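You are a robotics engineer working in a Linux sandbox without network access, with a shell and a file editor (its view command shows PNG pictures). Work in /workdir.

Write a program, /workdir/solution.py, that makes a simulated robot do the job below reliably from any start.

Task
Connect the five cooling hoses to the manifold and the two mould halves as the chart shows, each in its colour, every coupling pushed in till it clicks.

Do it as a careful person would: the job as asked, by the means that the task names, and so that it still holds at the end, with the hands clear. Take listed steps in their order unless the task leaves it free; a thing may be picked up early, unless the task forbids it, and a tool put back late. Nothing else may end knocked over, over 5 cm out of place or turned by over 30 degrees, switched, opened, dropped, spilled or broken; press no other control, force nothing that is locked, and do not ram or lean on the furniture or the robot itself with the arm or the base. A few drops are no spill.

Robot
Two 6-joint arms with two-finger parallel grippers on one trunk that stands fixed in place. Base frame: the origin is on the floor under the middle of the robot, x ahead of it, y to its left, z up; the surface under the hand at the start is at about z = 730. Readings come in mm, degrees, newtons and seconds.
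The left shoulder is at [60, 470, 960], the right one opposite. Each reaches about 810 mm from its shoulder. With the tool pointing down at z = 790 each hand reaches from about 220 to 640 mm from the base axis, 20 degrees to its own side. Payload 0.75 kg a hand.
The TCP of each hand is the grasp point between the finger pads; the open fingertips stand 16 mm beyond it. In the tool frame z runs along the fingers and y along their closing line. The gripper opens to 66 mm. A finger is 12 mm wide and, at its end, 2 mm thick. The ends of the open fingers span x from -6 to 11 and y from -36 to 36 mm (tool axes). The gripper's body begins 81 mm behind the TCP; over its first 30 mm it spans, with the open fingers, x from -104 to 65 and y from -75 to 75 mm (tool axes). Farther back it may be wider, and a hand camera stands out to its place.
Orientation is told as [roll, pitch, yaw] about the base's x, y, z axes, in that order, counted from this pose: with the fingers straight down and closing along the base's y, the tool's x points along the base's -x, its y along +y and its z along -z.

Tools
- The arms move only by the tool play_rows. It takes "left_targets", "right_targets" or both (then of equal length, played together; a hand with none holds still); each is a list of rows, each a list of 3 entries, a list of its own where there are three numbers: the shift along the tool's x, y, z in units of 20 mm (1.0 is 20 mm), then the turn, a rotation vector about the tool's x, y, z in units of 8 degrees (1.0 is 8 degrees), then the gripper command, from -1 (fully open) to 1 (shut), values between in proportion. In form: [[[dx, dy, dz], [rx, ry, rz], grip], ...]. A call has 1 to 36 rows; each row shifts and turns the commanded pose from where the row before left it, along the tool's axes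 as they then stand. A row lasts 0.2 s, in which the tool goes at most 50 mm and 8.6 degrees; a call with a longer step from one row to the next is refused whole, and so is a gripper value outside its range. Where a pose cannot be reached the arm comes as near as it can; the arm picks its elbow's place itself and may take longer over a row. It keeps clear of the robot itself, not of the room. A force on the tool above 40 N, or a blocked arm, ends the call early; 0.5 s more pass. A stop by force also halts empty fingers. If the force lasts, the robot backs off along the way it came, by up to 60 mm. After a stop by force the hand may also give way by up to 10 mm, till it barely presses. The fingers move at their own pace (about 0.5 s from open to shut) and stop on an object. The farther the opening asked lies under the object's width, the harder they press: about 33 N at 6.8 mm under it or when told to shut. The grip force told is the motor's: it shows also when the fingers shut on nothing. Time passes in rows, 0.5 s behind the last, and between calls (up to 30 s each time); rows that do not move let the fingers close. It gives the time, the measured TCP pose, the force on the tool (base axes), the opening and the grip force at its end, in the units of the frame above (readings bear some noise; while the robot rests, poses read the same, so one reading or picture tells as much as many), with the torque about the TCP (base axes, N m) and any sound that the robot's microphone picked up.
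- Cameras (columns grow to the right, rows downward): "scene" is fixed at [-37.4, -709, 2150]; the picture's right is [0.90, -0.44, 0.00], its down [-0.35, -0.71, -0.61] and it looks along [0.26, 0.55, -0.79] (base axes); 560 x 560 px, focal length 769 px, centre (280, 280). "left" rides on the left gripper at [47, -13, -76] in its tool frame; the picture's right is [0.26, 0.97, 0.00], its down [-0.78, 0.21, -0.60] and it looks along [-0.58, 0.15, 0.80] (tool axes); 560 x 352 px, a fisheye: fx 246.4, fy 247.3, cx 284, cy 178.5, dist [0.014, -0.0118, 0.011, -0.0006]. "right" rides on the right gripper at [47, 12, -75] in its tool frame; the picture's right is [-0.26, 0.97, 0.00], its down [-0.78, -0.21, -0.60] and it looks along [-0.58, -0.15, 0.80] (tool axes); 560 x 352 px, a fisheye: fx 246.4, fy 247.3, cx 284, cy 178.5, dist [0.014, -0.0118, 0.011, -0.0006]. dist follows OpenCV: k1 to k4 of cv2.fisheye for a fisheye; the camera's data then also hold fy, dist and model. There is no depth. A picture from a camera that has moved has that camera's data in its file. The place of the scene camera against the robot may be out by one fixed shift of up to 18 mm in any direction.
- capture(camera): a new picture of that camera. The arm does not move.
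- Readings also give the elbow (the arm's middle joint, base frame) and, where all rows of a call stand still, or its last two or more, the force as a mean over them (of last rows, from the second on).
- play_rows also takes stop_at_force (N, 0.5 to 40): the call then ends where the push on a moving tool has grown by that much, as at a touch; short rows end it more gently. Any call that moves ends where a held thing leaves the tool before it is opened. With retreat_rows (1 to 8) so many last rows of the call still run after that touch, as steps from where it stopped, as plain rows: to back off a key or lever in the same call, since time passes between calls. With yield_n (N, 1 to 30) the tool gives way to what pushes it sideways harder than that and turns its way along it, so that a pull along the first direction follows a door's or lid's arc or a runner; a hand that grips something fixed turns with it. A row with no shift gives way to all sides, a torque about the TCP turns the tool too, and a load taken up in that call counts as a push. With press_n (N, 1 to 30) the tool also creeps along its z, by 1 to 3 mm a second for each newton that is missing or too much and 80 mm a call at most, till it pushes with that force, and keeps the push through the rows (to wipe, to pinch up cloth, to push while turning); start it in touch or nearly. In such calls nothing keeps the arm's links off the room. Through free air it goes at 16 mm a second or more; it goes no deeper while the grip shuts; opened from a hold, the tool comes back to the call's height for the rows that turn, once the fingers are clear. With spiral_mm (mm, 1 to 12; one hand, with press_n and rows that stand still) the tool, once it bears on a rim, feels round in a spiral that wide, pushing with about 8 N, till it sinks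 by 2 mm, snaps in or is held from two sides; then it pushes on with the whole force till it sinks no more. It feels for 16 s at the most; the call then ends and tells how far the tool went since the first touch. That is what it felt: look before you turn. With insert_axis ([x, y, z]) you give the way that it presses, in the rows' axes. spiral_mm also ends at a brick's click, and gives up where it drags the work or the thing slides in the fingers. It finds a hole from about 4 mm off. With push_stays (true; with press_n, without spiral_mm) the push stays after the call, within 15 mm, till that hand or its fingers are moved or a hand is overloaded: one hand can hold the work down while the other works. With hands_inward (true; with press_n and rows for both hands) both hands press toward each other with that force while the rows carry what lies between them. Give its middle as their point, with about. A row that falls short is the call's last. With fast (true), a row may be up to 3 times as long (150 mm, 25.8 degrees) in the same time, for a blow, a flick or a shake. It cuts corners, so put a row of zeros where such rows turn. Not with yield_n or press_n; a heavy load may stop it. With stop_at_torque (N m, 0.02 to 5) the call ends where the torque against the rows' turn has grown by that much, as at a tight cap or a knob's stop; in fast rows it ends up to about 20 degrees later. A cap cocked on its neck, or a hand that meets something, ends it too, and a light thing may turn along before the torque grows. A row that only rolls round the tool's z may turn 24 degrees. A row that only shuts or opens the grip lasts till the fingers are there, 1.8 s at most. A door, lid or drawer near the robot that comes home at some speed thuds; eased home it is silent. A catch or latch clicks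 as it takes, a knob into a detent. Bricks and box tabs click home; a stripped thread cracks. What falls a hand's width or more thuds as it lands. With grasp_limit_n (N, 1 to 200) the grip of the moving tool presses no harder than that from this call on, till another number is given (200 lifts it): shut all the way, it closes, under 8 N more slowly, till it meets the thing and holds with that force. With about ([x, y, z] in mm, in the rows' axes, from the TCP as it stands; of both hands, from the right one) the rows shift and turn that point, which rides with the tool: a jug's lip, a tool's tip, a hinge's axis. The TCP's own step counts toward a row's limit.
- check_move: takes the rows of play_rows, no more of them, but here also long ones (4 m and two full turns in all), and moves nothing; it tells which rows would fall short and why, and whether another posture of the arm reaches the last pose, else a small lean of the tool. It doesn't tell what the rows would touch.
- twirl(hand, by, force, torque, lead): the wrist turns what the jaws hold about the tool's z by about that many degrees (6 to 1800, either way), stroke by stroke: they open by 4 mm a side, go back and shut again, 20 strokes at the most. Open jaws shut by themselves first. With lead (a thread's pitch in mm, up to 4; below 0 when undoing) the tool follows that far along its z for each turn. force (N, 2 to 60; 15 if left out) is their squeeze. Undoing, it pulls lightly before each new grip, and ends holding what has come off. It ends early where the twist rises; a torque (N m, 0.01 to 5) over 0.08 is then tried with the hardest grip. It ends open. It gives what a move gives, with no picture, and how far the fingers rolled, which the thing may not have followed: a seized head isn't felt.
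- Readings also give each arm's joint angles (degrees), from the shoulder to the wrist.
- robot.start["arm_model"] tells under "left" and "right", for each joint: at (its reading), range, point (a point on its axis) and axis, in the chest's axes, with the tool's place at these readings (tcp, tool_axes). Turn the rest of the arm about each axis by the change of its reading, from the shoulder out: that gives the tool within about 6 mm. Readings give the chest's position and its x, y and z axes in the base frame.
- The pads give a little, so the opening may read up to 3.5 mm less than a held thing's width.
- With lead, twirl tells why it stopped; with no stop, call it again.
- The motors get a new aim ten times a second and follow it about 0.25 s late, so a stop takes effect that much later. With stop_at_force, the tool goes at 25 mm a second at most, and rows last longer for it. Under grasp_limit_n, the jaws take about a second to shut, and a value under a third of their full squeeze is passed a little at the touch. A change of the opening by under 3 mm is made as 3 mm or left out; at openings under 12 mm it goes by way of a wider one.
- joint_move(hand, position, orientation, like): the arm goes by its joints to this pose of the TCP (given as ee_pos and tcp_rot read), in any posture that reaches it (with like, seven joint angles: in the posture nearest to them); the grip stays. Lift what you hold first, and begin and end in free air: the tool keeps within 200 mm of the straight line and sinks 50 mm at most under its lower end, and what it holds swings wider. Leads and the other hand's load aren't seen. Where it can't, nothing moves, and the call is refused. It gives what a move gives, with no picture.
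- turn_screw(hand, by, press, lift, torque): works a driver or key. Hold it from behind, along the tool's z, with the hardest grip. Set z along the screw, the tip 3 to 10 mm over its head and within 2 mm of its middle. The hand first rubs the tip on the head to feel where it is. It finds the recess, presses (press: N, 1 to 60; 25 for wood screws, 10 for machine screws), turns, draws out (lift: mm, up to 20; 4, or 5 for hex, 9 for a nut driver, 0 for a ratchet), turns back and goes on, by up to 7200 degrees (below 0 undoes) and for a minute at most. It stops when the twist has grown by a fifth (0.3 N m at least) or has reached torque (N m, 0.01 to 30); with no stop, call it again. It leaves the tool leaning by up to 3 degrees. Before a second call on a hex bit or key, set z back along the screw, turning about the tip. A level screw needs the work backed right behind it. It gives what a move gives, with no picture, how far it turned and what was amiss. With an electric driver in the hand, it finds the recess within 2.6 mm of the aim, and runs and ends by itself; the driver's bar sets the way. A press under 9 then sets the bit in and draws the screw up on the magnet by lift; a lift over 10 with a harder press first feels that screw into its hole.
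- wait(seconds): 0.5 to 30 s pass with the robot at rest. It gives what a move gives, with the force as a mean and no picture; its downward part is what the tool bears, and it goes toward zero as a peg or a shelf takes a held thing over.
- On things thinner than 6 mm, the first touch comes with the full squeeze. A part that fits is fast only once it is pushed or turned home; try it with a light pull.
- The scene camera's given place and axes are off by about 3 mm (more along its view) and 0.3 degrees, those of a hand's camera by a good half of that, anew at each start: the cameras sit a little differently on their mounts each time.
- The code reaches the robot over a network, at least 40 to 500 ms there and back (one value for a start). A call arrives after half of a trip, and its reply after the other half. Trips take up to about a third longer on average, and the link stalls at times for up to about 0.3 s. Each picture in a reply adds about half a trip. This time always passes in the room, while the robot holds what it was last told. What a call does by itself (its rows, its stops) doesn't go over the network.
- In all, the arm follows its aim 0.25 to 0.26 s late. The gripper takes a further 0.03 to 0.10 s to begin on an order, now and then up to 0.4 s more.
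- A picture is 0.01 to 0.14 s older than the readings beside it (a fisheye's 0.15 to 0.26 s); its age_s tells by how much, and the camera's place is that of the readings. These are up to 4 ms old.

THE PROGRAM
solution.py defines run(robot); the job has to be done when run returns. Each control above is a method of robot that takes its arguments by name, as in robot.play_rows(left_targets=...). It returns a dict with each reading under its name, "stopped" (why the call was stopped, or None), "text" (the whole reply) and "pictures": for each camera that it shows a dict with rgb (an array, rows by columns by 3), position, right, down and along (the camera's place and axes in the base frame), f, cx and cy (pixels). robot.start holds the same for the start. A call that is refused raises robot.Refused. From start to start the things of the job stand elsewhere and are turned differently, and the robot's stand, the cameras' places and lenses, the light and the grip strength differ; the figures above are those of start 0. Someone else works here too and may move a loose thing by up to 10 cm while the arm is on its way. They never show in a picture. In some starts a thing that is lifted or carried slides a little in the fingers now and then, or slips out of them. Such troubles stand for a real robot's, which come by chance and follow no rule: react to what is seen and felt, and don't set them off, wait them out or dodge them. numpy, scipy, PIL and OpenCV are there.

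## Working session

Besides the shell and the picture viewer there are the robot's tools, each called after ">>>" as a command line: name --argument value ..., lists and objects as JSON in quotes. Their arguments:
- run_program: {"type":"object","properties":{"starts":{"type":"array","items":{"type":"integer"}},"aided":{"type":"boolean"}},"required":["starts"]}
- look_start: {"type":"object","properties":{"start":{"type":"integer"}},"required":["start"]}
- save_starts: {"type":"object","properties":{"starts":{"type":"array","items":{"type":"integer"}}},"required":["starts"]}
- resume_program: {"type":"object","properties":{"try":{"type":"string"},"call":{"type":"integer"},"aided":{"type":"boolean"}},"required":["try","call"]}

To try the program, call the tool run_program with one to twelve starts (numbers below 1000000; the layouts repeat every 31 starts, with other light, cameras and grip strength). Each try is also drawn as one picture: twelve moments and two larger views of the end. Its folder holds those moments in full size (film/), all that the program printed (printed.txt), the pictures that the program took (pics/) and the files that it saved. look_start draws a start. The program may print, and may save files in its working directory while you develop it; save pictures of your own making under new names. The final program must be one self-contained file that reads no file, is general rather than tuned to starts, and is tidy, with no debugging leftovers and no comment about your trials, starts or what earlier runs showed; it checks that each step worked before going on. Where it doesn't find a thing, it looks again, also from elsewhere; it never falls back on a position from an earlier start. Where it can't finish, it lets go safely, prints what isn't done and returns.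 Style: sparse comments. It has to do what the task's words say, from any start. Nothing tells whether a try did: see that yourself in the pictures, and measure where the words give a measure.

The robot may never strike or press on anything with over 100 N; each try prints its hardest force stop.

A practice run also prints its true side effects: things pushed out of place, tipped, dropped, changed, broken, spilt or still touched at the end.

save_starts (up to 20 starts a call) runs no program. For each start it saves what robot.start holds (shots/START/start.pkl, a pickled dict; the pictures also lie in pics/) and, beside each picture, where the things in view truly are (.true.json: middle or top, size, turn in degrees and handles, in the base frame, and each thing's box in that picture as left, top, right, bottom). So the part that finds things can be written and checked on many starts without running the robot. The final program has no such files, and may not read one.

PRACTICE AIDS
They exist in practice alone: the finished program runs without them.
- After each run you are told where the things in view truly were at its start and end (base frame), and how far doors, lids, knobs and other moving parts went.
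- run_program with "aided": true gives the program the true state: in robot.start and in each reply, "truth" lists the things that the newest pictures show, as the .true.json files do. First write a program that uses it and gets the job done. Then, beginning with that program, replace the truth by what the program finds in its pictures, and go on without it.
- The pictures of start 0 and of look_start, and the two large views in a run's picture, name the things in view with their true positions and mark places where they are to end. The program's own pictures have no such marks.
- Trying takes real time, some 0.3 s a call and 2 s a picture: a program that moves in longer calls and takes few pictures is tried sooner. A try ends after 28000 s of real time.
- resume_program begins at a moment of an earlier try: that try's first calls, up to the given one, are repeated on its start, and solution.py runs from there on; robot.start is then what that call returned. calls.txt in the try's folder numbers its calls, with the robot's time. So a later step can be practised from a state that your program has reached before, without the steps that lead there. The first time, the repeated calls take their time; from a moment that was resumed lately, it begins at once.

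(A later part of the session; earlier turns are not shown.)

```bash
cd /workdir && ls src && wc -l src/*.py && cat mk.sh && cat src/h_job.py
```

```text
a_geo.py
b_view.py
c_cal.py
d_arm.py
e_see.py
f_plan.py
g_act.py
h_job.py
y_log.py
z_c1.py
z_e1.py
z_e2.py
z_e3.py
z_e4.py
z_e5.py
z_h.py
z_r2.py
z_run.py
z_t1.py
z_t2.py
   206 src/a_geo.py
   119 src/b_view.py
   127 src/c_cal.py
   153 src/d_arm.py
   342 src/e_see.py
   391 src/f_plan.py
   281 src/g_act.py
   158 src/h_job.py
    63 src/y_log.py
    27 src/z_c1.py
    34 src/z_e1.py
    23 src/z_e2.py
    31 src/z_e3.py
    36 src/z_e4.py
    26 src/z_e5.py
    12 src/z_h.py
    16 src/z_r2.py
     6 src/z_run.py
    15 src/z_t1.py
    25 src/z_t2.py
  2091 total
cd /workdir; cat src/[a-w]_*.py src/y_log.py $1 > solution.py; python3 -m py_compile solution.py


# ---------------------------------------------------------------- the job

class Job:
    ROUNDS = 45

    def __init__(self, robot):
        self.rig = Rig(robot)
        self.plugged = self.rig.plugged
        self.hoses, self.failures = [], []
        self.survey = None
        self.vain_rounds, self.shifts = 0, Counter()
        self.reseated, self.doubtful = [], []

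    def all_plugged(self):
        return len(self.plugged) == len(SOCKETS)

    def find_mould(self):
        """Looks for the manifold's rings from several places, then shows the sockets to both hands."""
        rig = self.rig
        left, right = rig.arms
        for x, y, pitch in ((350, 220, 5), (300, 100, 5), (400, 320, 5), (280, 200, 25), (420, 120, 20), (300, 380, 20), (400, 20, 10)):
            rig.swing({left: np.array([x, y, 210, 0, pitch, 0.]), right: np.array([330, -300, 210, 0, 5, 0.])})
            rig.look(left)
            if rig.calibration.found:
                self.tour(SURVEY_STOPS[::-1])
                return

    def tour(self, stops):
        views = []
        for arm in self.rig.arms:
            arm.grip = -1.
        for stop in stops:
            self.rig.swing(dict(zip(self.rig.arms, stop)))
            views += [self.rig.look(arm) for arm in self.rig.arms]
        return views

    def look_round(self):
        """Surveys the table, from other places after rounds that brought nothing."""
        aside = (0, 0, 35, -35)[self.vain_rounds % 4]
        self.survey = Survey(self.tour(SURVEY_STOPS + aside * np.array([0, 1, 0, -.25, 0, 0])))
        self.hoses = [hose for colour in COLOURS for hose in self.survey.hoses(colour, self.plugged, self.hoses)]
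        show(self)

    def options(self, moves):
        """The cheapest moves, each with a cost and a grasp to plug its end at once, or with none to shift the end first."""
        for move in sorted(moves, key=lambda move: move.cost() + move.hose.distance() / 30)[:8]:
            hose, end = move.hose, move.hose.end(move.which)
            if move.pushing and self.vain_rounds < 8:
                continue
            cost = move.sequel + hose.distance() / 30 + 3 * (not hose.sure)
            yield cost + move.shifting() + 1.5 * (1 + self.shifts[move.socket]), move, None
            known = end and (hose.sure or not hose.sockets())
            grasp = known and plan_plugging(self.rig.arms, self.hoses, hose, end, move.socket, self.failures)
            pr('  option', hose.colour, move.which, move.socket, '%.0f' % hose.line[:, 0].mean(), 'snags %.1f cover %.1f sequel %.1f' % (move.snags, move.cover, move.sequel), grasp and '%s %.1f' % (grasp.arm.side, grasp.cost))
            if grasp:
                yield cost + move.snags + .4 * grasp.cost, move, grasp

    def plug(self, grasp, socket):
        pr('PLUG', grasp.colour, socket, grasp.arm.side, grasp.pose(), grasp.opening, tag('plug' + socket))
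        self.failures.append(grasp)
        Plugging(self.rig, pick(self.rig, grasp), socket).run()
        self.failures.pop()
        self.reseated.clear()
        self.shifts.clear()
        self.vain_rounds = 0

    def shift(self, grasp, way, socket):
        """Lays an end that is hidden, snagged, hemmed in or out of reach at a better place."""
        pr('SHIFT', grasp.colour, socket, grasp.arm.side, grasp.coupling is not None, grasp.pose(), grasp.opening, 'by', way[1][:4], '%.0f' % way[2][2], 'to', way[-1][:4], tag('shift'))
        self.failures.append(grasp)
        self.shifts[socket] += 1
        pick(self.rig, grasp)
        carry(self.rig, grasp.arm, way[:-1])
        lower(self.rig, grasp.arm)
        grasp.arm.laden = False

    def step(self):
        """Makes the cheapest move. Hoses that are begun, behind the sockets' face or at the table's edge go first."""
        self.vain_rounds += 1
        order = Order(self.hoses)
        moves = list(order.moves(order.unfinished, order.legs))
        pressing = ([move for move in moves if move.hose.sockets()],
                    [move for move in moves if move.hose.line[:, 0].max() > 5],
                    [move for move in moves if move.hose.line[:, 0].min() < TABLE_EDGE + 18])
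        for group in (*pressing, moves) if self.vain_rounds % 5 else (moves,):
            for _, move, grasp in sorted(self.options(group), key=lambda option: option[0]):
                if grasp:
                    return self.plug(grasp, move.socket)
                plan = Shift(self.rig.arms, self.hoses, order.legs, move, self.failures).plan(self.survey)
                if plan:
                    return self.shift(*plan, move.socket)

    def look_at_seats(self):
        """The plugged couplings that stand farther out than their neighbours or are not seen, and the sockets of the latter."""
        rig, proud, unseen = self.rig, {}, set(self.plugged)
        for side, sockets, pose in CHECK_STOPS:
            arm, sockets = rig.arms[SIDES.index(side)], self.plugged & set(sockets)
            if sockets:
                arm.grip = -1.
                rig.swing({arm: at_height(pose, TRAVEL_HEIGHT), rig.other(arm): PARKED[rig.other(arm).side]})
                rig.move(arm, pose, rest=2)
                view = rig.look(arm)
                fits = [SeatedFit([view], seated_in(socket)).solve([5, 4, .5], [5, 1]) for socket in sorted(sockets)]
                pr('seats', *['%s %s %.2f' % (f.socket, f.centre - SOCKETS[f.socket], f.match) for f in fits])
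                fits = [fit for fit in fits if fit.match > .3]
                usual = np.median([fit.centre[0] for fit in fits] + [-SEATED])
                unseen -= {fit.socket for fit in fits}
                proud.update({fit.socket: fit for fit in fits if fit.centre[0] < usual - 2})
        return [*proud.values(), *map(seated_in, sorted(unseen))], unseen

    def check_seats(self):
        """Pushes doubtful couplings home again, twice at the most. Tells whether none was left to push."""
        self.doubtful, unseen = self.look_at_seats()
        couplings = [coupling for coupling in self.doubtful if self.reseated.count(coupling.socket) < 2]
        for coupling in couplings:
            pr('RESEAT', coupling.socket, coupling.centre, tag('reseat'))
            self.reseated.append(coupling.socket)
            if not reseat(self.rig, coupling):
                self.plugged -= unseen & {coupling.socket}
            self.clear_hands()
        return not couplings

    def clear_hands(self):
        """Lays down what a hand still holds, and lifts both hands clear."""
        for arm in self.rig.arms:
            if arm.laden and arm.opening > 3:
                with suppress(Setback):
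                    lower(self.rig, arm)
            for _ in range(3):
                if arm.laden or arm.pose()[2] < TRAVEL_HEIGHT - 25:
                    with suppress(Setback):
                        let_go(self.rig, arm)

    def work(self):
        """Works by rounds till all couplings are seen to be home, and tells whether they are."""
        troubled = False
        for _ in range(self.ROUNDS):
            try:
                if not self.rig.calibration.found:
                    self.find_mould()
                    continue
                if troubled or self.vain_rounds % 4 == 3 or self.all_plugged():
                    troubled = False
                    if self.check_seats() and self.all_plugged():
                        self.rig.swing({arm: PARKED[arm.side] for arm in self.rig.arms})
                        return True
                if not self.all_plugged():
                    tag('survey')
                    self.look_round()
                    self.step()
            except Setback as setback:
                print('Setback:', setback)
                pr('SETBACK', setback)
                troubled = any(arm.pose()[2] < CARRY_HEIGHT + 20 and arm.grip > 0 for arm in self.rig.arms)
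            self.clear_hands()
        return False
```

```bash
cd /workdir && cat src/g_act.py
```

```text
# ---------------------------------------------------------------- handling the hoses

def sighted(views, grasp, within):
    """The grasp, moved to where close pictures show the thing."""
    if grasp.coupling:
        guess = grasp.coupling
        if grasp.grounded and abs(rise_of(guess.axis)) < 8:
            guess = replace(guess, centre=np.r_[guess.centre[:2], SLEEVE_RADIUS], axis=heading(yaw_of(guess.axis)))
        seen = CouplingFit(views, guess).solve([5, 5, 2 * len(views)], [8, 3 * len(views)])
        pr('hover', seen.centre, seen.centre - grasp.coupling.centre, '%.0f %.0f m %.2f' % (yaw_of(seen.axis), rise_of(seen.axis), seen.match), truth_near(seen.centre))
        if seen.match > .25 and seen.is_near(grasp.coupling, within, 20):
            return grasp.moved_to(seen)
    else:
        offsets = np.outer(np.arange(-within, within + .1, .5), unit(cross(UP, grasp.axis)))
        strips = grasp.middle + offsets[:, None] + np.outer(np.arange(-12, 13, 3), grasp.axis)
        shown = sample(views[-1].maps, views[-1].project(strips))[..., COLOURS.index(grasp.colour)].mean(1)
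        shown = ndi.gaussian_filter1d(shown, 5, mode='constant')
        best = np.argmax(shown - norm(offsets) / 60)
        pr('hover hose', offsets[best], '%.2f' % shown[best])
        if shown[best] > .45:
            return replace(grasp, middle=grasp.middle + offsets[best])
    raise Setback('it is not where it was')


def touch_down(rig, arm, pose, beyond):
    """Lowers the fingers by steps till they bear on something or are so far beyond the pose. Gives their height over it."""
    rig.move(arm, backed_off(pose, 14))
    height, stalls = np.inf, 0
    for distance in np.arange(5, -beyond - 10, -3.):
        rig.move(arm, backed_off(pose, distance), free=False, pace=5)
        last, height = height, arm.pose()[2] - pose[2]
        pr('down', distance, arm.pose() - pose, arm.force)
        stalls = stalls + 1 if last - height < 1.2 else 0
        if height < -beyond:
            break
        if stalls >= (1 if arm.force[2] > 4 else 2):
            rig.move(arm, arm.pose(), free=False)
            break
    return height


def pick(rig, grasp):
    """Looks at the thing from close by, lowers the fingers round it and shuts them. Gives the grasp as made."""
    arm, other = grasp.arm, rig.other(grasp.arm)
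    above, hover, _ = grasp.way_in()
    arm.grip = 1 - grasp.opening / 33
    rig.swing({arm: above, other: PARKED[other.side]})
    side_views = []
    if grasp.coupling and not (grasp.grounded and abs(rise_of(grasp.axis)) < 8):
        across = unit(cross(UP, grasp.axis))
        rig.move(arm, moved(hover, 20 * UP - 40 * np.copysign(1, across[0]) * across), rest=2)
        side_views.append(rig.look(arm))
    rig.move(arm, hover, rest=2)
    grasp = sighted([*side_views, rig.look(arm)], grasp, 14)
    rig.move(arm, backed_off(grasp.pose(), 24), rest=2)
    with suppress(Setback):
        grasp = sighted([*side_views, rig.look(arm)], grasp, 8)
    pose = grasp.pose()
    rig.move(arm, backed_off(pose, 24), rest=2)
    rig.settle(arm, backed_off(pose, 22), tries=2)
    if touch_down(rig, arm, pose, 5 if grasp.grounded else .5) > 4.5 + abs(grasp.roll) / 8:
        raise Setback('the fingers came down on something')
    rig.jaws(arm, 0 if grasp.coupling else 3)
    pr('shut', arm.opening, arm.pose() - pose, arm.force)
    if not -3.6 < arm.opening - 2 * grasp.radius < 1:
        raise Setback('the fingers did not shut on it')
    arm.laden = True
    return grasp


def carry(rig, arm, way):
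    """Follows the poses with a hose in the hand. Goes back along them if it is caught."""
    for n, pose in enumerate(way):
        with suppress(Setback):
            rig.move(arm, pose, pace=12, free=False)
        pr('carry', n, arm.pose()[:3] - pose[:3], arm.force, arm.opening)
        if norm(arm.pose()[:3] - pose[:3]) > 17:
            rig.move(arm, *way[max(n - 1, 0)::-1], pace=12, free=False)
            lower(rig, arm)
            rig.jaws(arm, 25)
            arm.laden = False
            raise Setback('the hose is caught')
        arm.learn_sag()


def lower(rig, arm):
    """Lowers a hand by steps, till the fingers are on the table or on what lies there."""
    pose = arm.pose()
    for height in (30, 22, 15, 9):
        rig.move(arm, at_height(pose, height), free=False, pace=8)
        if arm.pose()[2] > height + 4:
            return


def let_go(rig, arm):
    """Opens the fingers and draws the hand up out of the hoses."""
    rig.jaws(arm, max(25, arm.opening))
    arm.laden = False
    clear = backed_off(arm.pose(), 45)
    rig.move(arm, clear, at_height(clear, max(clear[2], TRAVEL_HEIGHT)), pace=14)


def push(rig, arm, aim, force):
    """Pushes toward the socket while the hand circles about a pose, a little under it, so that the coupling does not jam."""
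    aim = np.r_[arm.pose()[0] + 1, aim[1], aim[2] - .08 * force, aim[3:]]
    circle = [moved(aim, (turn / 4, .1 * force * np.sin(turn), .2 * force * np.cos(turn))) for turn in np.arange(1, 7) * np.pi / 3]
    with suppress(Setback):
        rig.move(arm, *circle, moved(aim, 2 * AHEAD), free=False, force=min(force, arm.hardest_push(arm.q)) * AHEAD)


def push_home(rig, arm, goal, forces):
    """Pushes ever harder till a click is heard or the fingers have slid to the goal, and steers them to stay in line with it."""
    aim = goal.copy()
    for force in forces:
        if rig.clicked or arm.pose()[0] > goal[0]:
            break
        aim[1:3] += .8 * (goal - arm.pose())[1:3]
        push(rig, arm, aim, force)
        pr('push', force, (arm.pose() - goal)[:3] + 15 * AHEAD, arm.force)
    relax(rig, arm)


def relax(rig, arm):
    for _ in range(3):
        with suppress(Setback):
            return rig.move(arm, arm.pose(), free=False)


def push_from_behind(rig, arm, rear):
    """Takes the hose at a coupling's rear, where the fingers cannot slide, and pushes till it clicks. Tells whether it was there."""
    for back, higher in ((6, 2), (-1, 1.5), (7, 4)):
        if rig.clicked:
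            break
        pose = backed_off(moved(rear, -back * AHEAD), -3)
        rig.jaws(arm, 23)
        rig.move(arm, pose, pace=6)
        rig.settle(arm, pose)
        rig.jaws(arm, 0)
        pr('ferrule', arm.opening, arm.pose() - pose)
        if arm.opening < 4:
            return False
        push_home(rig, arm, moved(pose, (15 + back, 0, higher)), (12, 17, 21, 25, 28))
    return True


def reseat(rig, coupling):
    """Pushes a coupling home that stands out of its socket. Tells whether it was there."""
    options = [(*plugging_pose(arm, coupling.socket, 20), arm) for arm in rig.arms]
    pose, _, arm = min(options, key=lambda option: option[1] + 100 * (option[2].spare_reach(option[0]) < 10))
    pose[0], pose[2] = coupling.centre[0] - HALF_COUPLING, pose[2] + MOUTH[2]
    arm.grip, rig.clicked = 1 - 23 / 33, False
    rig.swing({arm: at_height(backed_off(pose, 55), TRAVEL_HEIGHT), rig.other(arm): PARKED[rig.other(arm).side]})
    rig.move(arm, backed_off(pose, 55), rest=2)
    seen = SeatedFit([rig.look(arm)], coupling).solve([4, 4, .5], [5, 1])
    pr('reseat', coupling.socket, seen.centre - SOCKETS[coupling.socket], seen.match, truth_near(seen.centre))
    if seen.match > .3:
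        pose[:2] = seen.at(-HALF_COUPLING)[:2]
    rig.move(arm, backed_off(pose, 20))
    return push_from_behind(rig, arm, pose)


class Plugging:
    """Brings the coupling in a hand into a socket by sight and pushes it home."""
    NUDGES = ((0, 0), (0, .5), (.4, -2.2), (.4, 2.3), (2.4, .5), (-2.2, 0), (2.2, -1.8), (0, 3.5), (0, 0))
    LOOKOUTS = ((-24, 0, 0), (-28, 0, -5), (-20, 2, 3), (-32, -3, 2), (-18, 0, -6))

    def __init__(self, rig, grasp, socket):
        self.rig, self.arm, self.socket = rig, grasp.arm, socket
        self.mouth = SOCKETS[socket] + MOUTH
        self.way = way_to_socket(grasp, socket)
        p, R = tool_frame(grasp.pose() if grasp.grounded else np.r_[self.arm.pose()[:3], grasp.pose()[3:]])
        centre = (grasp.coupling.centre - p) @ R * [1, 0, 1]
        self.held = self.taken = replace(grasp.coupling, centre=centre, axis=grasp.coupling.axis @ R)
        self.farther = self.arm.farther

    def held_tip(self):
        """The tip in the tool frame. One finger hides part of the coupling, which so seems to lie toward the other."""
        tip = self.held.at(HALF_COUPLING)
        return tip + self.farther * unit(tip - self.arm.camera) + .03 * self.arm.camera * LEFT

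    def tip(self):
        p, R = tool_frame(self.arm.pose())
        return p + R @ self.held_tip() - self.mouth

    def pose_for(self, *tip):
        """The hand's pose with the coupling along the socket's axis and its tip so far from the mouth."""
        R = tool_frame(self.way[-1])[1]
        R = rot(cross(R @ self.held.axis, AHEAD)) @ R
        return pose_of(self.mouth + tip - R @ self.held_tip(), R)

    def look_from(self, pose):
        self.rig.move(self.arm, pose, rest=2)
        if self.arm.opening < 11:
            raise Setback('the coupling slipped out')
        return self.rig.look(self.arm)

    def see_coupling(self, jolted):
        """Tips the hand forward to see against the table how the coupling sits in the fingers."""
        view = self.look_from(self.way[-1] + [-65, 0, -5, 0, -15, 0])
        p, R = view.tool
        seen = replace(self.taken, centre=p + R @ self.taken.centre, axis=R @ self.taken.axis)
        axes = np.c_[seen.axis, R[:, 1], cross(seen.axis, R[:, 1])]
        seen = HeldFit([view], seen, blur=.6).solve([5, 1.5, .3], [.3, 4 if jolted else 2], axes)
        self.held = replace(seen, centre=(seen.centre - p) @ R, axis=seen.axis @ R)
        pr('held', self.held.centre, 'from', self.taken.centre, 'ang', np.degrees(np.arcsin(self.held.axis[1:])), '%.0f' % np.degrees(np.arcsin(self.taken.axis[2])), 'm %.2f' % seen.match, view.sockets, 'now', self.tip(), truth_near(seen.centre))
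        if seen.match < .3:
            raise Setback('the coupling is not seen in the fingers')
        if room_clearance(self.arm, self.pose_for(8, 0, 0), hand_points(15)) < 0 or self.arm.spare_reach(self.pose_for(8, 0, 0)) < 5:
            raise Setback('the coupling sits badly in the fingers')

    def see_socket(self):
        """Looks from places where the near finger leaves the socket in sight."""
        for n, tip in enumerate(self.LOOKOUTS):
            tip = rot(AHEAD * np.radians(self.way[-1][5])) @ (tip + .3 * self.arm.camera * LEFT)
            sockets = self.look_from(self.pose_for(*tip)).sockets
            pr('rings', sockets, self.tip())
            if self.socket in sockets or sockets and n >= 2:
                return
        raise Setback('the socket is not seen')

    def enter(self, across):
        """Tells whether the tip found the socket's mouth, and then pushes on till it clicks or the fingers slide."""
        rig, arm = self.rig, self.arm
        for depth in (-14, -8, -3.5):
            rig.move(arm, self.pose_for(depth, *across))
        pr('near', self.tip())
        rig.move(arm, self.pose_for(1.3, *across), free=False, pace=2)
        pr('touch', self.tip(), arm.force)
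        aim, depths = self.pose_for(LATCH_DEPTH + 1, *across), []
        for force in (6, 10, 13):
            push(rig, arm, aim, force)
            pr('push', force, self.tip(), arm.force)
            aim[1:3] = arm.pose()[1:3]
            depths.append(self.tip()[0])
            gain = depths[-1] - depths[0]
            if rig.clicked or force > 6 and (depths[-1] > 6.5 or gain > 2):
                push_home(rig, arm, aim, (14, 17, 20, 23))
                return True
            if depths[-1] < .8 or force > 6 and depths[-1] < 2.5 and gain < 1:
                break
        relax(rig, arm)
        return False

    def find_mouth(self):
        for misses, across in enumerate(self.NUDGES):
            self.see_coupling(misses > 0)
            self.see_socket()
            if self.enter(np.multiply(across, (np.sign(self.arm.chain.shoulder[1]), 1))):
                self.arm.farther += .5 * np.clip(self.farther - self.arm.farther, -3, 3)
                return
            # The tip met the face, which tells how far from the camera it truly is.
            self.farther -= 1.15 * np.clip(self.tip()[0] - .4, -4, 4)
            pr('missed', self.farther)
            self.rig.move(self.arm, self.pose_for(-12, 0, 0), pace=4)
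        raise Setback('the coupling does not go in')

    def put_back(self):
        """Lays the coupling down as it lay, but beyond its socket, so that the hose is not pushed toward the table's edge."""
        pose, place = self.arm.pose(), self.way[1].copy()
        side = np.sign(place[3])
        place[1] = side * max(side * place[1], side * pose[1] + 70)
        self.rig.move(self.arm, moved(pose, -20 * AHEAD), self.way[-2], place, pace=10, free=False)

    def run(self):
        rig, arm = self.rig, self.arm
        carry(rig, arm, self.way[:-1])
        rig.clicked = False
        try:
            self.find_mouth()
        except Setback:
            if not rig.clicked:
                self.put_back()
                raise
        rig.plugged.add(self.socket)
        arm.laden = False
        rear = self.mouth + (min(self.tip()[0], 7) - 2 * HALF_COUPLING) * AHEAD
        push_from_behind(rig, arm, np.r_[rear, self.pose_for(0, 0, 0)[3:]])
        if not rig.clicked:
            raise Setback('the coupling did not click')
```

```bash
cd /workdir && cat src/f_plan.py
```

```text
# ---------------------------------------------------------------- planning grasps

def box_points(low, high, spacing=16):
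    return np.array(list(product(*[np.linspace(a, b, int((b - a) / spacing) + 2) for a, b in zip(low, high)])))


FINE_FINGER = np.array([np.interp(np.arange(-FINGER_TIP, 78, 6), -FINGER[:, 0], column) for column in FINGER.T]).T
HAND_BODY = np.vstack([box_points((-24, -75, -79), (24, 75, -78)), box_points((-33, -75, -101), (33, 75, -100)),
                       box_points((42, -30, -95), (66, 30, -65)), box_points((-104, -35, -91), (-60, 35, -90))])


def hand_points(opening):
    return np.vstack([finger_points(opening, FINE_FINGER)[:, :, [0, 1, 4, 5, 8, 9]].reshape(-1, 3), HAND_BODY])


def room_clearance(arm, pose, points):
    """How far the hand's points keep from all that is fixed, less a margin that grows toward the wrist."""
    p, R = tool_frame(pose)
    places = points @ R.T + p
    distances = [block_distance(places), box_distance(arm.calibration.to_base(places, R)[0], *ROBOT_STAND)]
    distances += [box_distance(places, *box) for box in KEEP_OUT]
    return (np.min(distances, 0) - .05 * norm(points - HELD_POINT)).min()


def feasible(arm, poses, opening):
    """Whether the hand can follow the poses without a limit, a wrist flip or a knock."""
    if min(map(arm.spare_reach, poses)) < 10:
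        return False
    q = arm.joints(poses[0])
    path = np.array([q] + arm.path(poses[1:], poses[0], q))
    if not arm.chain.well_within_limits(path) or np.abs(np.diff(path, axis=0)).max() > np.radians(30):
        return False
    points = hand_points(opening)
    return all(arm.spare_reach(pose) > 10 and room_clearance(arm, pose, points) > 1
               for a, b in zip(poses, poses[1:]) for pose in np.linspace(a, b, 4))


def backed_off(pose, distance):
    return moved(pose, -distance * tool_frame(pose)[1][:, 2])


def at_height(pose, height):
    return np.r_[pose[:2], height, pose[3:]]


def hose_balls(hoses, held=None, around=None):
    """Middles and radii of balls that fill the hoses, but for the stretch of one that is to be grasped."""
    balls = [np.zeros((0, 4))]
    for hose in hoses:
        line = hose.fine_line()
        own = [np.c_[line, np.full(len(line), HOSE_RADIUS)]]
        own += [np.c_[end.at(np.arange(-20, 21, 5)), [5, 5, 7, 8, 8, 8, 7, 4, 4]] for end in hose.ends]
        own = np.vstack(own)
        balls.append(own[norm(own[:, :3] - around) > 40] if hose is held else own)
    return np.vstack(balls)


def ball_clearance(pose, opening, balls):
    """How far the balls keep from the space that the finger ends sweep."""
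    p, R = tool_frame(pose)
    x, y, z = ((balls[:, :3] - p) @ R).T
    outside = np.c_[np.abs(x) - 6 - .3 * np.clip(FINGER_TIP - z, 0, 40), np.abs(y) - opening / 2 - 2, z - FINGER_TIP]
    return np.min(norm(np.maximum(outside, 0)) + np.minimum(outside.max(1), 0) - balls[:, 3], initial=30)


def headroom(pose, coupling, balls):
    """How far the balls over a coupling keep from the space that it sweeps when the hand backs off."""
    p, R = tool_frame(pose)
    balls = balls[balls[:, 2] > coupling.centre[2] + 6]
    ends = np.sort((coupling.at([-HALF_COUPLING, HALF_COUPLING]) - p) @ R[:, 0])
    return np.min(box_distance((balls[:, :3] - p) @ R[:, :2], (ends[0], -7), (ends[1], 7)) - balls[:, 3], initial=30)


@dataclass(eq=False)
class Grasp:
    """A way to take a coupling or, with no coupling given, a stretch of hose."""
    arm: Arm
    colour: str
    middle: np.ndarray
    axis: np.ndarray
    pitch: float
    roll: float
    opening: float
    coupling: Coupling = None
    cost: float = 0.
    turns: int = 0
    draw: np.ndarray = None

    @property
    def radius(self):
        return SLEEVE_RADIUS if self.coupling else HOSE_RADIUS

    @property
    def grounded(self):
        return self.middle[2] < SLEEVE_RADIUS + 5 and self.middle[0] > TABLE_EDGE

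    def pose(self):
        """The pose in which the shut fingers just reach what the thing lies on."""
        pose = np.r_[self.middle, yaw_of(self.axis) + 360 * self.turns, self.pitch + rise_of(self.axis), self.roll]
        p, R = tool_frame(pose)
        lowest = (finger_points(2 * self.radius, FINGER[:1]) @ R[2] + p[2]).min()
        floor = 0 if self.grounded and not self.coupling else self.middle[2] - SLEEVE_RADIUS
        return backed_off(pose, (floor - lowest) / -R[2, 2])

    def way_in(self):
        pose = self.pose()
        return [at_height(backed_off(pose, 55), TRAVEL_HEIGHT), backed_off(pose, 55), pose]

    def way_out(self):
        pose = self.pose()
        lifted = backed_off(pose, 55)
        return [lifted, np.r_[min(lifted[0], -85), lifted[1], max(CARRY_HEIGHT, lifted[2]), pose[3], self.pitch, 0]]

    def moved_to(self, coupling):
        way = np.sign(self.axis @ self.coupling.axis)
        grasp = replace(self, middle=coupling.at((self.middle - self.coupling.centre) @ self.coupling.axis),
                        axis=way * coupling.axis, coupling=coupling)
        return grasp.turned_near(self.pose()[3])

    def turned_near(self, yaw):
        return replace(self, turns=round((yaw - yaw_of(self.axis)) / 360))


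def rated_grasps(arms, colour, middle, axis, coupling, balls, pitches, rolls, failures):
    """Grasps at one place that keep clear of the room and the other hoses, each with a cost."""
    balls = balls[norm(balls[:, :3] - middle) < 90]
    for pitch, roll in product(pitches, rolls) if arms else ():
        grasp = Grasp(arms[0], colour, middle, axis, pitch, roll, 0, coupling)
        pose, rated = grasp.pose(), []
        above = headroom(pose, coupling, balls) if coupling else np.inf
        for play in (7, 4.5, 2.5) if above > 1 else ():
            opening = 2 * (grasp.radius + play)
            hoses = ball_clearance(pose, opening, balls)
            room = room_clearance(arms[0], pose, hand_points(opening)) if hoses > -2 else 0
            if room > 1:
                rated.append((8 / play + 6 * ramp(hoses, 5, -2) ** 2 + 4 * ramp(room, 7, 1) ** 2, opening))
        for arm in arms if rated else ():
            cost, opening = min(rated)
            cost += (roll / 11) ** 2 + 4 * ramp(above, 9, 1) + 3 * ramp(arm.spare_reach(pose), 70, 10)
            cost += sum(3 + 3 * (old.arm is arm) + (old.roll == roll) for old in failures if norm(old.middle - middle) < 20)
            if arm.spare_reach(pose) > 10:
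                yield replace(grasp, arm=arm, opening=opening, cost=cost)


def plugging_pose(arm, socket, pitch):
    """The pose at a socket, rolled about its axis to spare the arm's reach and keep the wrist bent, and its cost."""
    def strain(pose):
        q = arm.joints(moved(pose, -30 * AHEAD))
        return (8 * ramp(arm.spare_reach(pose), 120, 10) ** 2 + 3 * ramp(np.degrees(abs(q[4])), 20, 0)
                + 3 * ramp(arm.hardest_push(q), 27, 20) + (pose[5] / 25) ** 2)
    pose = min((np.r_[SOCKETS[socket] - 17 * AHEAD, 0, pitch, roll] for roll in range(-32, 33, 8)), key=strain)
    return pose, strain(pose)


def way_to_socket(grasp, socket):
    """Poses from the grasp to the socket. The hand turns early, so that the hose bows away from the mould."""
    way = grasp.way_out()
    seated = plugging_pose(grasp.arm, socket, grasp.pitch)[0]
    front = at_height(moved(seated, -55 * AHEAD), CARRY_HEIGHT)
    if grasp.draw is not None:
        way.append(np.r_[grasp.draw, way[-1][2:]])
    return way + [way[-1] + (front - way[-1]) * [.4, .4, .4, .65, .4, .4], front, seated]


def draw_from_edge(hose, end, socket):
    """Where to draw an end first, if the other one would else be swept over the table's edge."""
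    far = hose.line[-1 if end is hose.ends[0] else 0]
    if hose.sockets() or far[0] > TABLE_EDGE + 45:
        return None
    taut = max(norm(far - SOCKETS[socket]) + 20, HOSE_LENGTH[hose.colour] + 30) + 30
    aside = np.sign(end.centre[1] - far[1]) * np.sqrt(taut ** 2 - (far[0] + 100) ** 2)
    return np.array([-100, np.clip(far[1] + aside, TABLE_TOP[0][1], TABLE_TOP[1][1])])


def plan_plugging(arms, hoses, hose, end, socket, failures):
    """The best grasp with which a coupling can be carried into a socket, or None."""
    balls = hose_balls(hoses, hose, end.centre)
    first = hose.ends[0].socket
    usual_yaw = 70 * np.sign(SOCKETS[socket][1] - SOCKETS[first][1]) if first else 0
    pitches, rolls, grasps = (20, 26, 33), (0, 7, -7, 14, -14, 20, -20), []
    strains = {(arm, pitch): plugging_pose(arm, socket, pitch) for arm in arms for pitch in pitches}
    able = [arm for arm in arms if arm.spare_reach(strains[arm, pitches[-1]][0]) > 15]
    for along in (-4, -8, 0):
        for grasp in rated_grasps(able, end.colour, end.at(along), end.axis, end, balls, pitches, rolls, failures):
            grasp.cost += abs(along + 4) / 3 + (grasp.pitch - 20) / 5 + strains[grasp.arm, grasp.pitch][1]
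            if grasp.cost < 18:
                grasps.append(grasp.turned_near(usual_yaw))
    for grasp in sorted(grasps, key=lambda grasp: grasp.cost)[:40]:
        if feasible(grasp.arm, grasp.way_in() + way_to_socket(grasp, socket), 16):
            drawing = replace(grasp, draw=draw_from_edge(hose, end, socket))
            return drawing if feasible(grasp.arm, way_to_socket(drawing, socket), 16) else grasp
    return None


# ---------------------------------------------------------------- the order of the work

def loop_depth(socket):
    """How far a finished hose stands out from the sockets' face."""
    return 73 + .3 * HOSE_LENGTH[COLOUR_AT[socket]]


@lru_cache
def finished_loop(first, second):
    """Roughly where a hose runs once both its ends are plugged, seen from above."""
    a, b = (SOCKETS[socket][:2] - [SEATED + HALF_COUPLING, 0] for socket in (first, second))
    depth, bulge = (loop_depth(first) + a[0]) / .75, unit(a - b) * (230 - norm(a - b)) / 3
    return curve(a, bulge - [depth, 0], b, -bulge - [depth, 0], 50)


def snag_cost(line, far, socket, legs):
    """How badly the end at a line's start gets hooked, on its way to a socket, by legs of loops that it passes under."""
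    harmless, cost = sorted((far[1], SOCKETS[socket][1])), 0
    for leg in legs:
        along = SOCKETS[leg][1]
        x, y, z = line[np.abs(line[:, 1] - along).argmin()]
        if abs(y - along) < 20 and z < max(10, 52 + .22 * x):
            cost += 10 * ramp(abs(along - np.clip(along, *harmless)), 20, 100) * ramp(x + loop_depth(leg), 10, 45)
    return cost


def end_of(line):
    return line[0] + HALF_COUPLING * unit(line[0] - line[2])


@dataclass(eq=False)
class Move:
    """One end of a hose goes to a socket. Its costs: snags, the end lying under a loop, and all that follows."""
    hose: Hose
    which: int
    socket: str
    snags: float
    cover: float
    sequel: float = 0.
    pushing: bool = False

    SHIFT = 6.

    def shifting(self):
        return self.SHIFT + self.snags / 2

    def cost(self):
        return min(self.snags + self.cover, self.shifting()) + self.sequel


class Order:
    """Estimates the cost of the work that is left, which depends on the order of the hoses and the link that each gets."""

    def __init__(self, hoses):
        self.unfinished = frozenset(hose for hose in hoses if len(hose.sockets()) < 2)
        self.plugged = {socket for hose in hoses for socket in hose.sockets()}
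        self.legs = frozenset(self.plugged - {socket for hose in self.unfinished for socket in hose.sockets()})
        self.riders = {hose: {other for other in self.unfinished - {hose} if other.lies_on(hose)} for hose in self.unfinished}
        self.least = lru_cache(None)(lambda hoses, legs: min(map(Move.cost, self.moves(hoses, legs)), default=0))

    @staticmethod
    def move(hose, which, socket, line, far, legs):
        gaps = [norm(finished_loop(a, b) - end_of(line)[:2]).min() for _, a, b in CHART if a in legs]
        return Move(hose, which, socket, snag_cost(line, far, socket, legs), Move.SHIFT * ramp(min(gaps, default=99), 35, 15))

    def first_move(self, hose, which, link, legs):
        """The move of a loose hose's end. It pulls the other end along the row, or pushes it if that lies too near."""
        line, socket = hose.line_from(which), link[which]
        move = self.move(hose, which, socket, line, line[-1], legs)
        way = np.sign(line[-1, 1] - line[0, 1])
        pushed = .72 * HOSE_LENGTH[hose.colour] - way * (line[-1, 1] - SOCKETS[socket][1])
        pulled = int(np.clip(-pushed / Survey.STRIDE, 0, len(line) - 5))
        tail = line[::-1][pulled:pulled + len(line) // 2] + [-15, way * max(pushed, 0), 0]
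        second = self.move(hose, 1 - which, link[1 - which], tail, SOCKETS[socket], legs)
        move.pushing = pushed > 80 or end_of(line[::-1])[0] > 0
        over_edge = ramp(pushed, -45, -10) * ramp(end_of(line[::-1])[0], TABLE_EDGE + 68, TABLE_EDGE + 38)
        move.sequel = second.cost() + 8 * ramp(pushed, -30, 100) + 10 * move.pushing + 12 * over_edge
        return move

    def moves(self, hoses, legs):
        """All ways to go on with these hoses left and these legs of finished loops."""
        for hose, (colour, *link) in product(hoses, CHART):
            if colour != hose.colour or set(link) & (self.plugged | legs) != set(hose.sockets()):
                continue
            if hose.sockets():
                (socket,), line = set(link) - set(hose.sockets()), hose.line_from(1)
                moves = [self.move(hose, 1, socket, line, line[-1], legs)]
            else:
                link = link if hose.line[0, 1] > hose.line[-1, 1] else link[::-1]
                moves = [self.first_move(hose, which, link, legs) for which in (0, 1)]
            for move in moves:
                move.sequel += 3 * len(self.riders[hose] & hoses) + self.least(hoses - {hose}, legs | set(link))
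                yield move


class Shift:
    """Plans how to lay an end of a hose where it lies clear and can be plugged from."""

    def __init__(self, arms, hoses, legs, move, failures):
        self.arms, self.hoses, self.legs, self.failures = arms, hoses, legs, failures
        self.hose, self.socket, self.snagged = move.hose, move.socket, move.snags > 1
        self.line, self.end = move.hose.line_from(move.which), move.hose.end(move.which)
        self.far, self.tethered = self.line[-1, :2], bool(move.hose.sockets())

    def grasps(self, survey):
        """Grasps on the coupling or on the hose behind it, each with the way and the distance to the coupling."""
        line, colour = self.line, self.hose.colour
        outermost = line[:, 0] if self.end else np.minimum.accumulate(line[::-1, 0])[::-1]
        seen = (survey.at(COLOURS.index(colour), line.copy()) > .6) & (outermost > TABLE_EDGE)
        places = [(self.end.at(-4), self.end.axis, 4, self.end)] if self.end else []
        places += [(line[n], unit(line[n - 2] - line[n + 2]), HALF_COUPLING + n * Survey.STRIDE, None)
                   for n in range(2, len(line) - 8 - 4 * self.tethered, 2) if seen[n - 1:n + 2].all()][:11]
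        options = []
        for (middle, toward, ahead, coupling), way in product(places, (1, -1)):
            balls = hose_balls(self.hoses, self.hose, middle)
            snags = snag_cost(line[int(ahead / Survey.STRIDE):], self.far, self.socket, self.legs)
            grasps = list(rated_grasps(self.arms, colour, middle, way * toward, coupling, balls, (0, 20), (0, 13, -13, 26, -26), self.failures))
            for grasp in sorted(grasps, key=lambda grasp: grasp.cost)[:4]:
                options.append((grasp.cost + ahead / 25 + 2 * snags, grasp.turned_near(0), toward, ahead))
        return [option[1:] for option in sorted(options, key=lambda option: option[0])]

    def leash(self, grasp, ahead):
        """How far the hand may go from a plugged other end."""
        return max(HOSE_LENGTH[grasp.colour] - ahead, norm(self.far - grasp.middle[:2]) + 5) if self.tethered else np.inf

    def places(self, grasp, toward, ahead, drawn):
        """Where the grasped point may go and by how much it turns, the best first."""
        options = np.mgrid[-240:-50:15, -640:140:15, -120:121:15].reshape(3, -1).T.astype(float)
        points, turns = options[:, :2], options[:, 2]
        axes = heading(yaw_of(toward) + turns)[:, :2]
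        centres = points + ahead * axes
        now, far = grasp.middle[:2], self.far
        chords = norm(far - points)
        bend_now, bends = wrap(yaw_of(toward) - yaw_of(now - far)), wrap(yaw_of(axes) - yaw_of(points - far))
        others = cKDTree(hose_balls([hose for hose in self.hoses if hose is not self.hose])[:, :2])
        room = np.min([others.query(centres + along * axes)[0] for along in (-20, 0, 20)], 0)
        forward = np.maximum(((points - drawn[:2]) * axes).sum(1), 0)
        costs = (norm(points - drawn[:2]) / 70 + np.abs(turns) / 40 + forward * max(ahead - 100, 0) / 3000
                 + np.abs(centres[:, 1] - SOCKETS[self.socket][1]) / 300 + 3 * ramp(np.minimum(points, centres)[:, 0], -170, -230)
                 + ((bends - bends.clip(*sorted((0, bend_now)))) / 25) ** 2
                 + 9 * ramp(room, 30 + ahead / 8, 6) ** 2 + 2 * ramp(others.query(points)[0], 22, 6)
                 + np.maximum(box_distance(centres, *LAY_DOWN), 0) + 99 * (chords > self.leash(grasp, ahead)))
        for place in [now + ahead * toward[:2]] + [old.middle[:2] for old in self.failures]:
            costs += 5 * ramp(norm(centres - place), 45, 20)
        if self.tethered:
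            # A plugged hose that is laid down slack springs straight, out over the table's edge.
            aside = (centres[:, 1] - far[1]) * np.sign(SOCKETS[self.socket][1] - far[1])
            slack = np.maximum(.82 * HOSE_LENGTH[grasp.colour] - np.abs(aside), 0)
            squeezed = np.maximum(.75 * (HOSE_LENGTH[grasp.colour] - ahead) - chords, 0)
            costs += (slack / 30) ** 2 + 7 * (aside < 0) + (squeezed / 20) ** 2
        else:
            pushed = np.maximum(norm(far - now) - chords, 0)
            slid = far + pushed[:, None] * unit(far - self.line[-4, :2])
            costs += (pushed / 50) ** 2 + np.maximum(box_distance(slid, *TABLE_TOP) - max(box_distance(far, *TABLE_TOP), 0), 0) / 4
        return options[np.argsort(costs)[:min(250, np.sum(costs < 30))]]

    def can_plug(self, end):
        def can(arm, turn):
            grasp = Grasp(arm, end.colour, end.centre, heading(yaw_of(end.axis) + turn), 26, 0, 16, end).turned_near(0)
            return arm.spare_reach(grasp.pose()) > 30 and feasible(arm, grasp.way_in() + way_to_socket(grasp, self.socket), 16)
        return any(can(arm, -15) and can(arm, 15) for arm in self.arms)

    def aloft(self, pose, grasp, ahead, extra=0):
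        """The pose so high that the drooping end clears the other hoses, as far as a plugged other end allows."""
        rise = np.sqrt(max(self.leash(grasp, ahead) ** 2 - norm(pose[:2] - self.far) ** 2, 0))
        return at_height(pose, max(CARRY_HEIGHT, min(45 + .75 * ahead + extra, TRAVEL_HEIGHT, SOCKET_HEIGHT + rise)))

    def way_back(self, grasp, toward, ahead):
        """Poses that lift the end and draw it back from under other hoses, or out from behind the sockets' face."""
        lifted, drawn = grasp.way_out()
        drawn = moved(drawn, -heading(yaw_of(toward)) * min(ahead + 10, 75) * (grasp.coupling is None))
        if self.line[0, 0] > 0:
            drawn[:2] = min(max(-ahead - 35, -180), drawn[0]), self.line[self.line[:, 0] > 0][-1, 1]
            drawn[3] += wrap(yaw_of(drawn[:2] - self.far) - yaw_of(lifted[:2] - self.far))
        drawn[:2] = drawn[:2].clip(np.add(TABLE_TOP[0], 15), np.subtract(TABLE_TOP[1], (70, 15)))
        drawn[2] = max(lifted[2], self.aloft(drawn, grasp, ahead, 60 * self.snagged)[2])
        return [lifted, drawn]

    def plan(self, survey):
        """A grasp and the poses to follow with it, or None."""
        def possible(grasp, ahead, way):
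            return (all(norm(pose[:2] - self.far) <= self.leash(grasp, ahead) for pose in way)
                    and feasible(grasp.arm, grasp.way_in(), grasp.opening) and feasible(grasp.arm, grasp.way_in() + way, 16))

        options = ((grasp, toward, ahead, self.way_back(grasp, toward, ahead)) for grasp, toward, ahead in self.grasps(survey))
        second_best = None
        for grasp, toward, ahead, (lifted, drawn) in islice((o for o in options if possible(o[0], *o[2:])), 6):
            for place in self.places(grasp, toward, ahead, drawn):
                axis = heading(yaw_of(toward) + place[2])
                useful = self.can_plug(Coupling(grasp.colour, np.r_[place[:2], SLEEVE_RADIUS] + ahead * axis, axis))
                down = np.r_[place[:2], 30, lifted[3] + place[2], drawn[4:]]
                way = [lifted, drawn, self.aloft(down, grasp, ahead), down]
                if (useful or not second_best) and possible(grasp, ahead, way):
                    second_best = grasp, way
                    if useful:
                        return grasp, way
        return second_best
```

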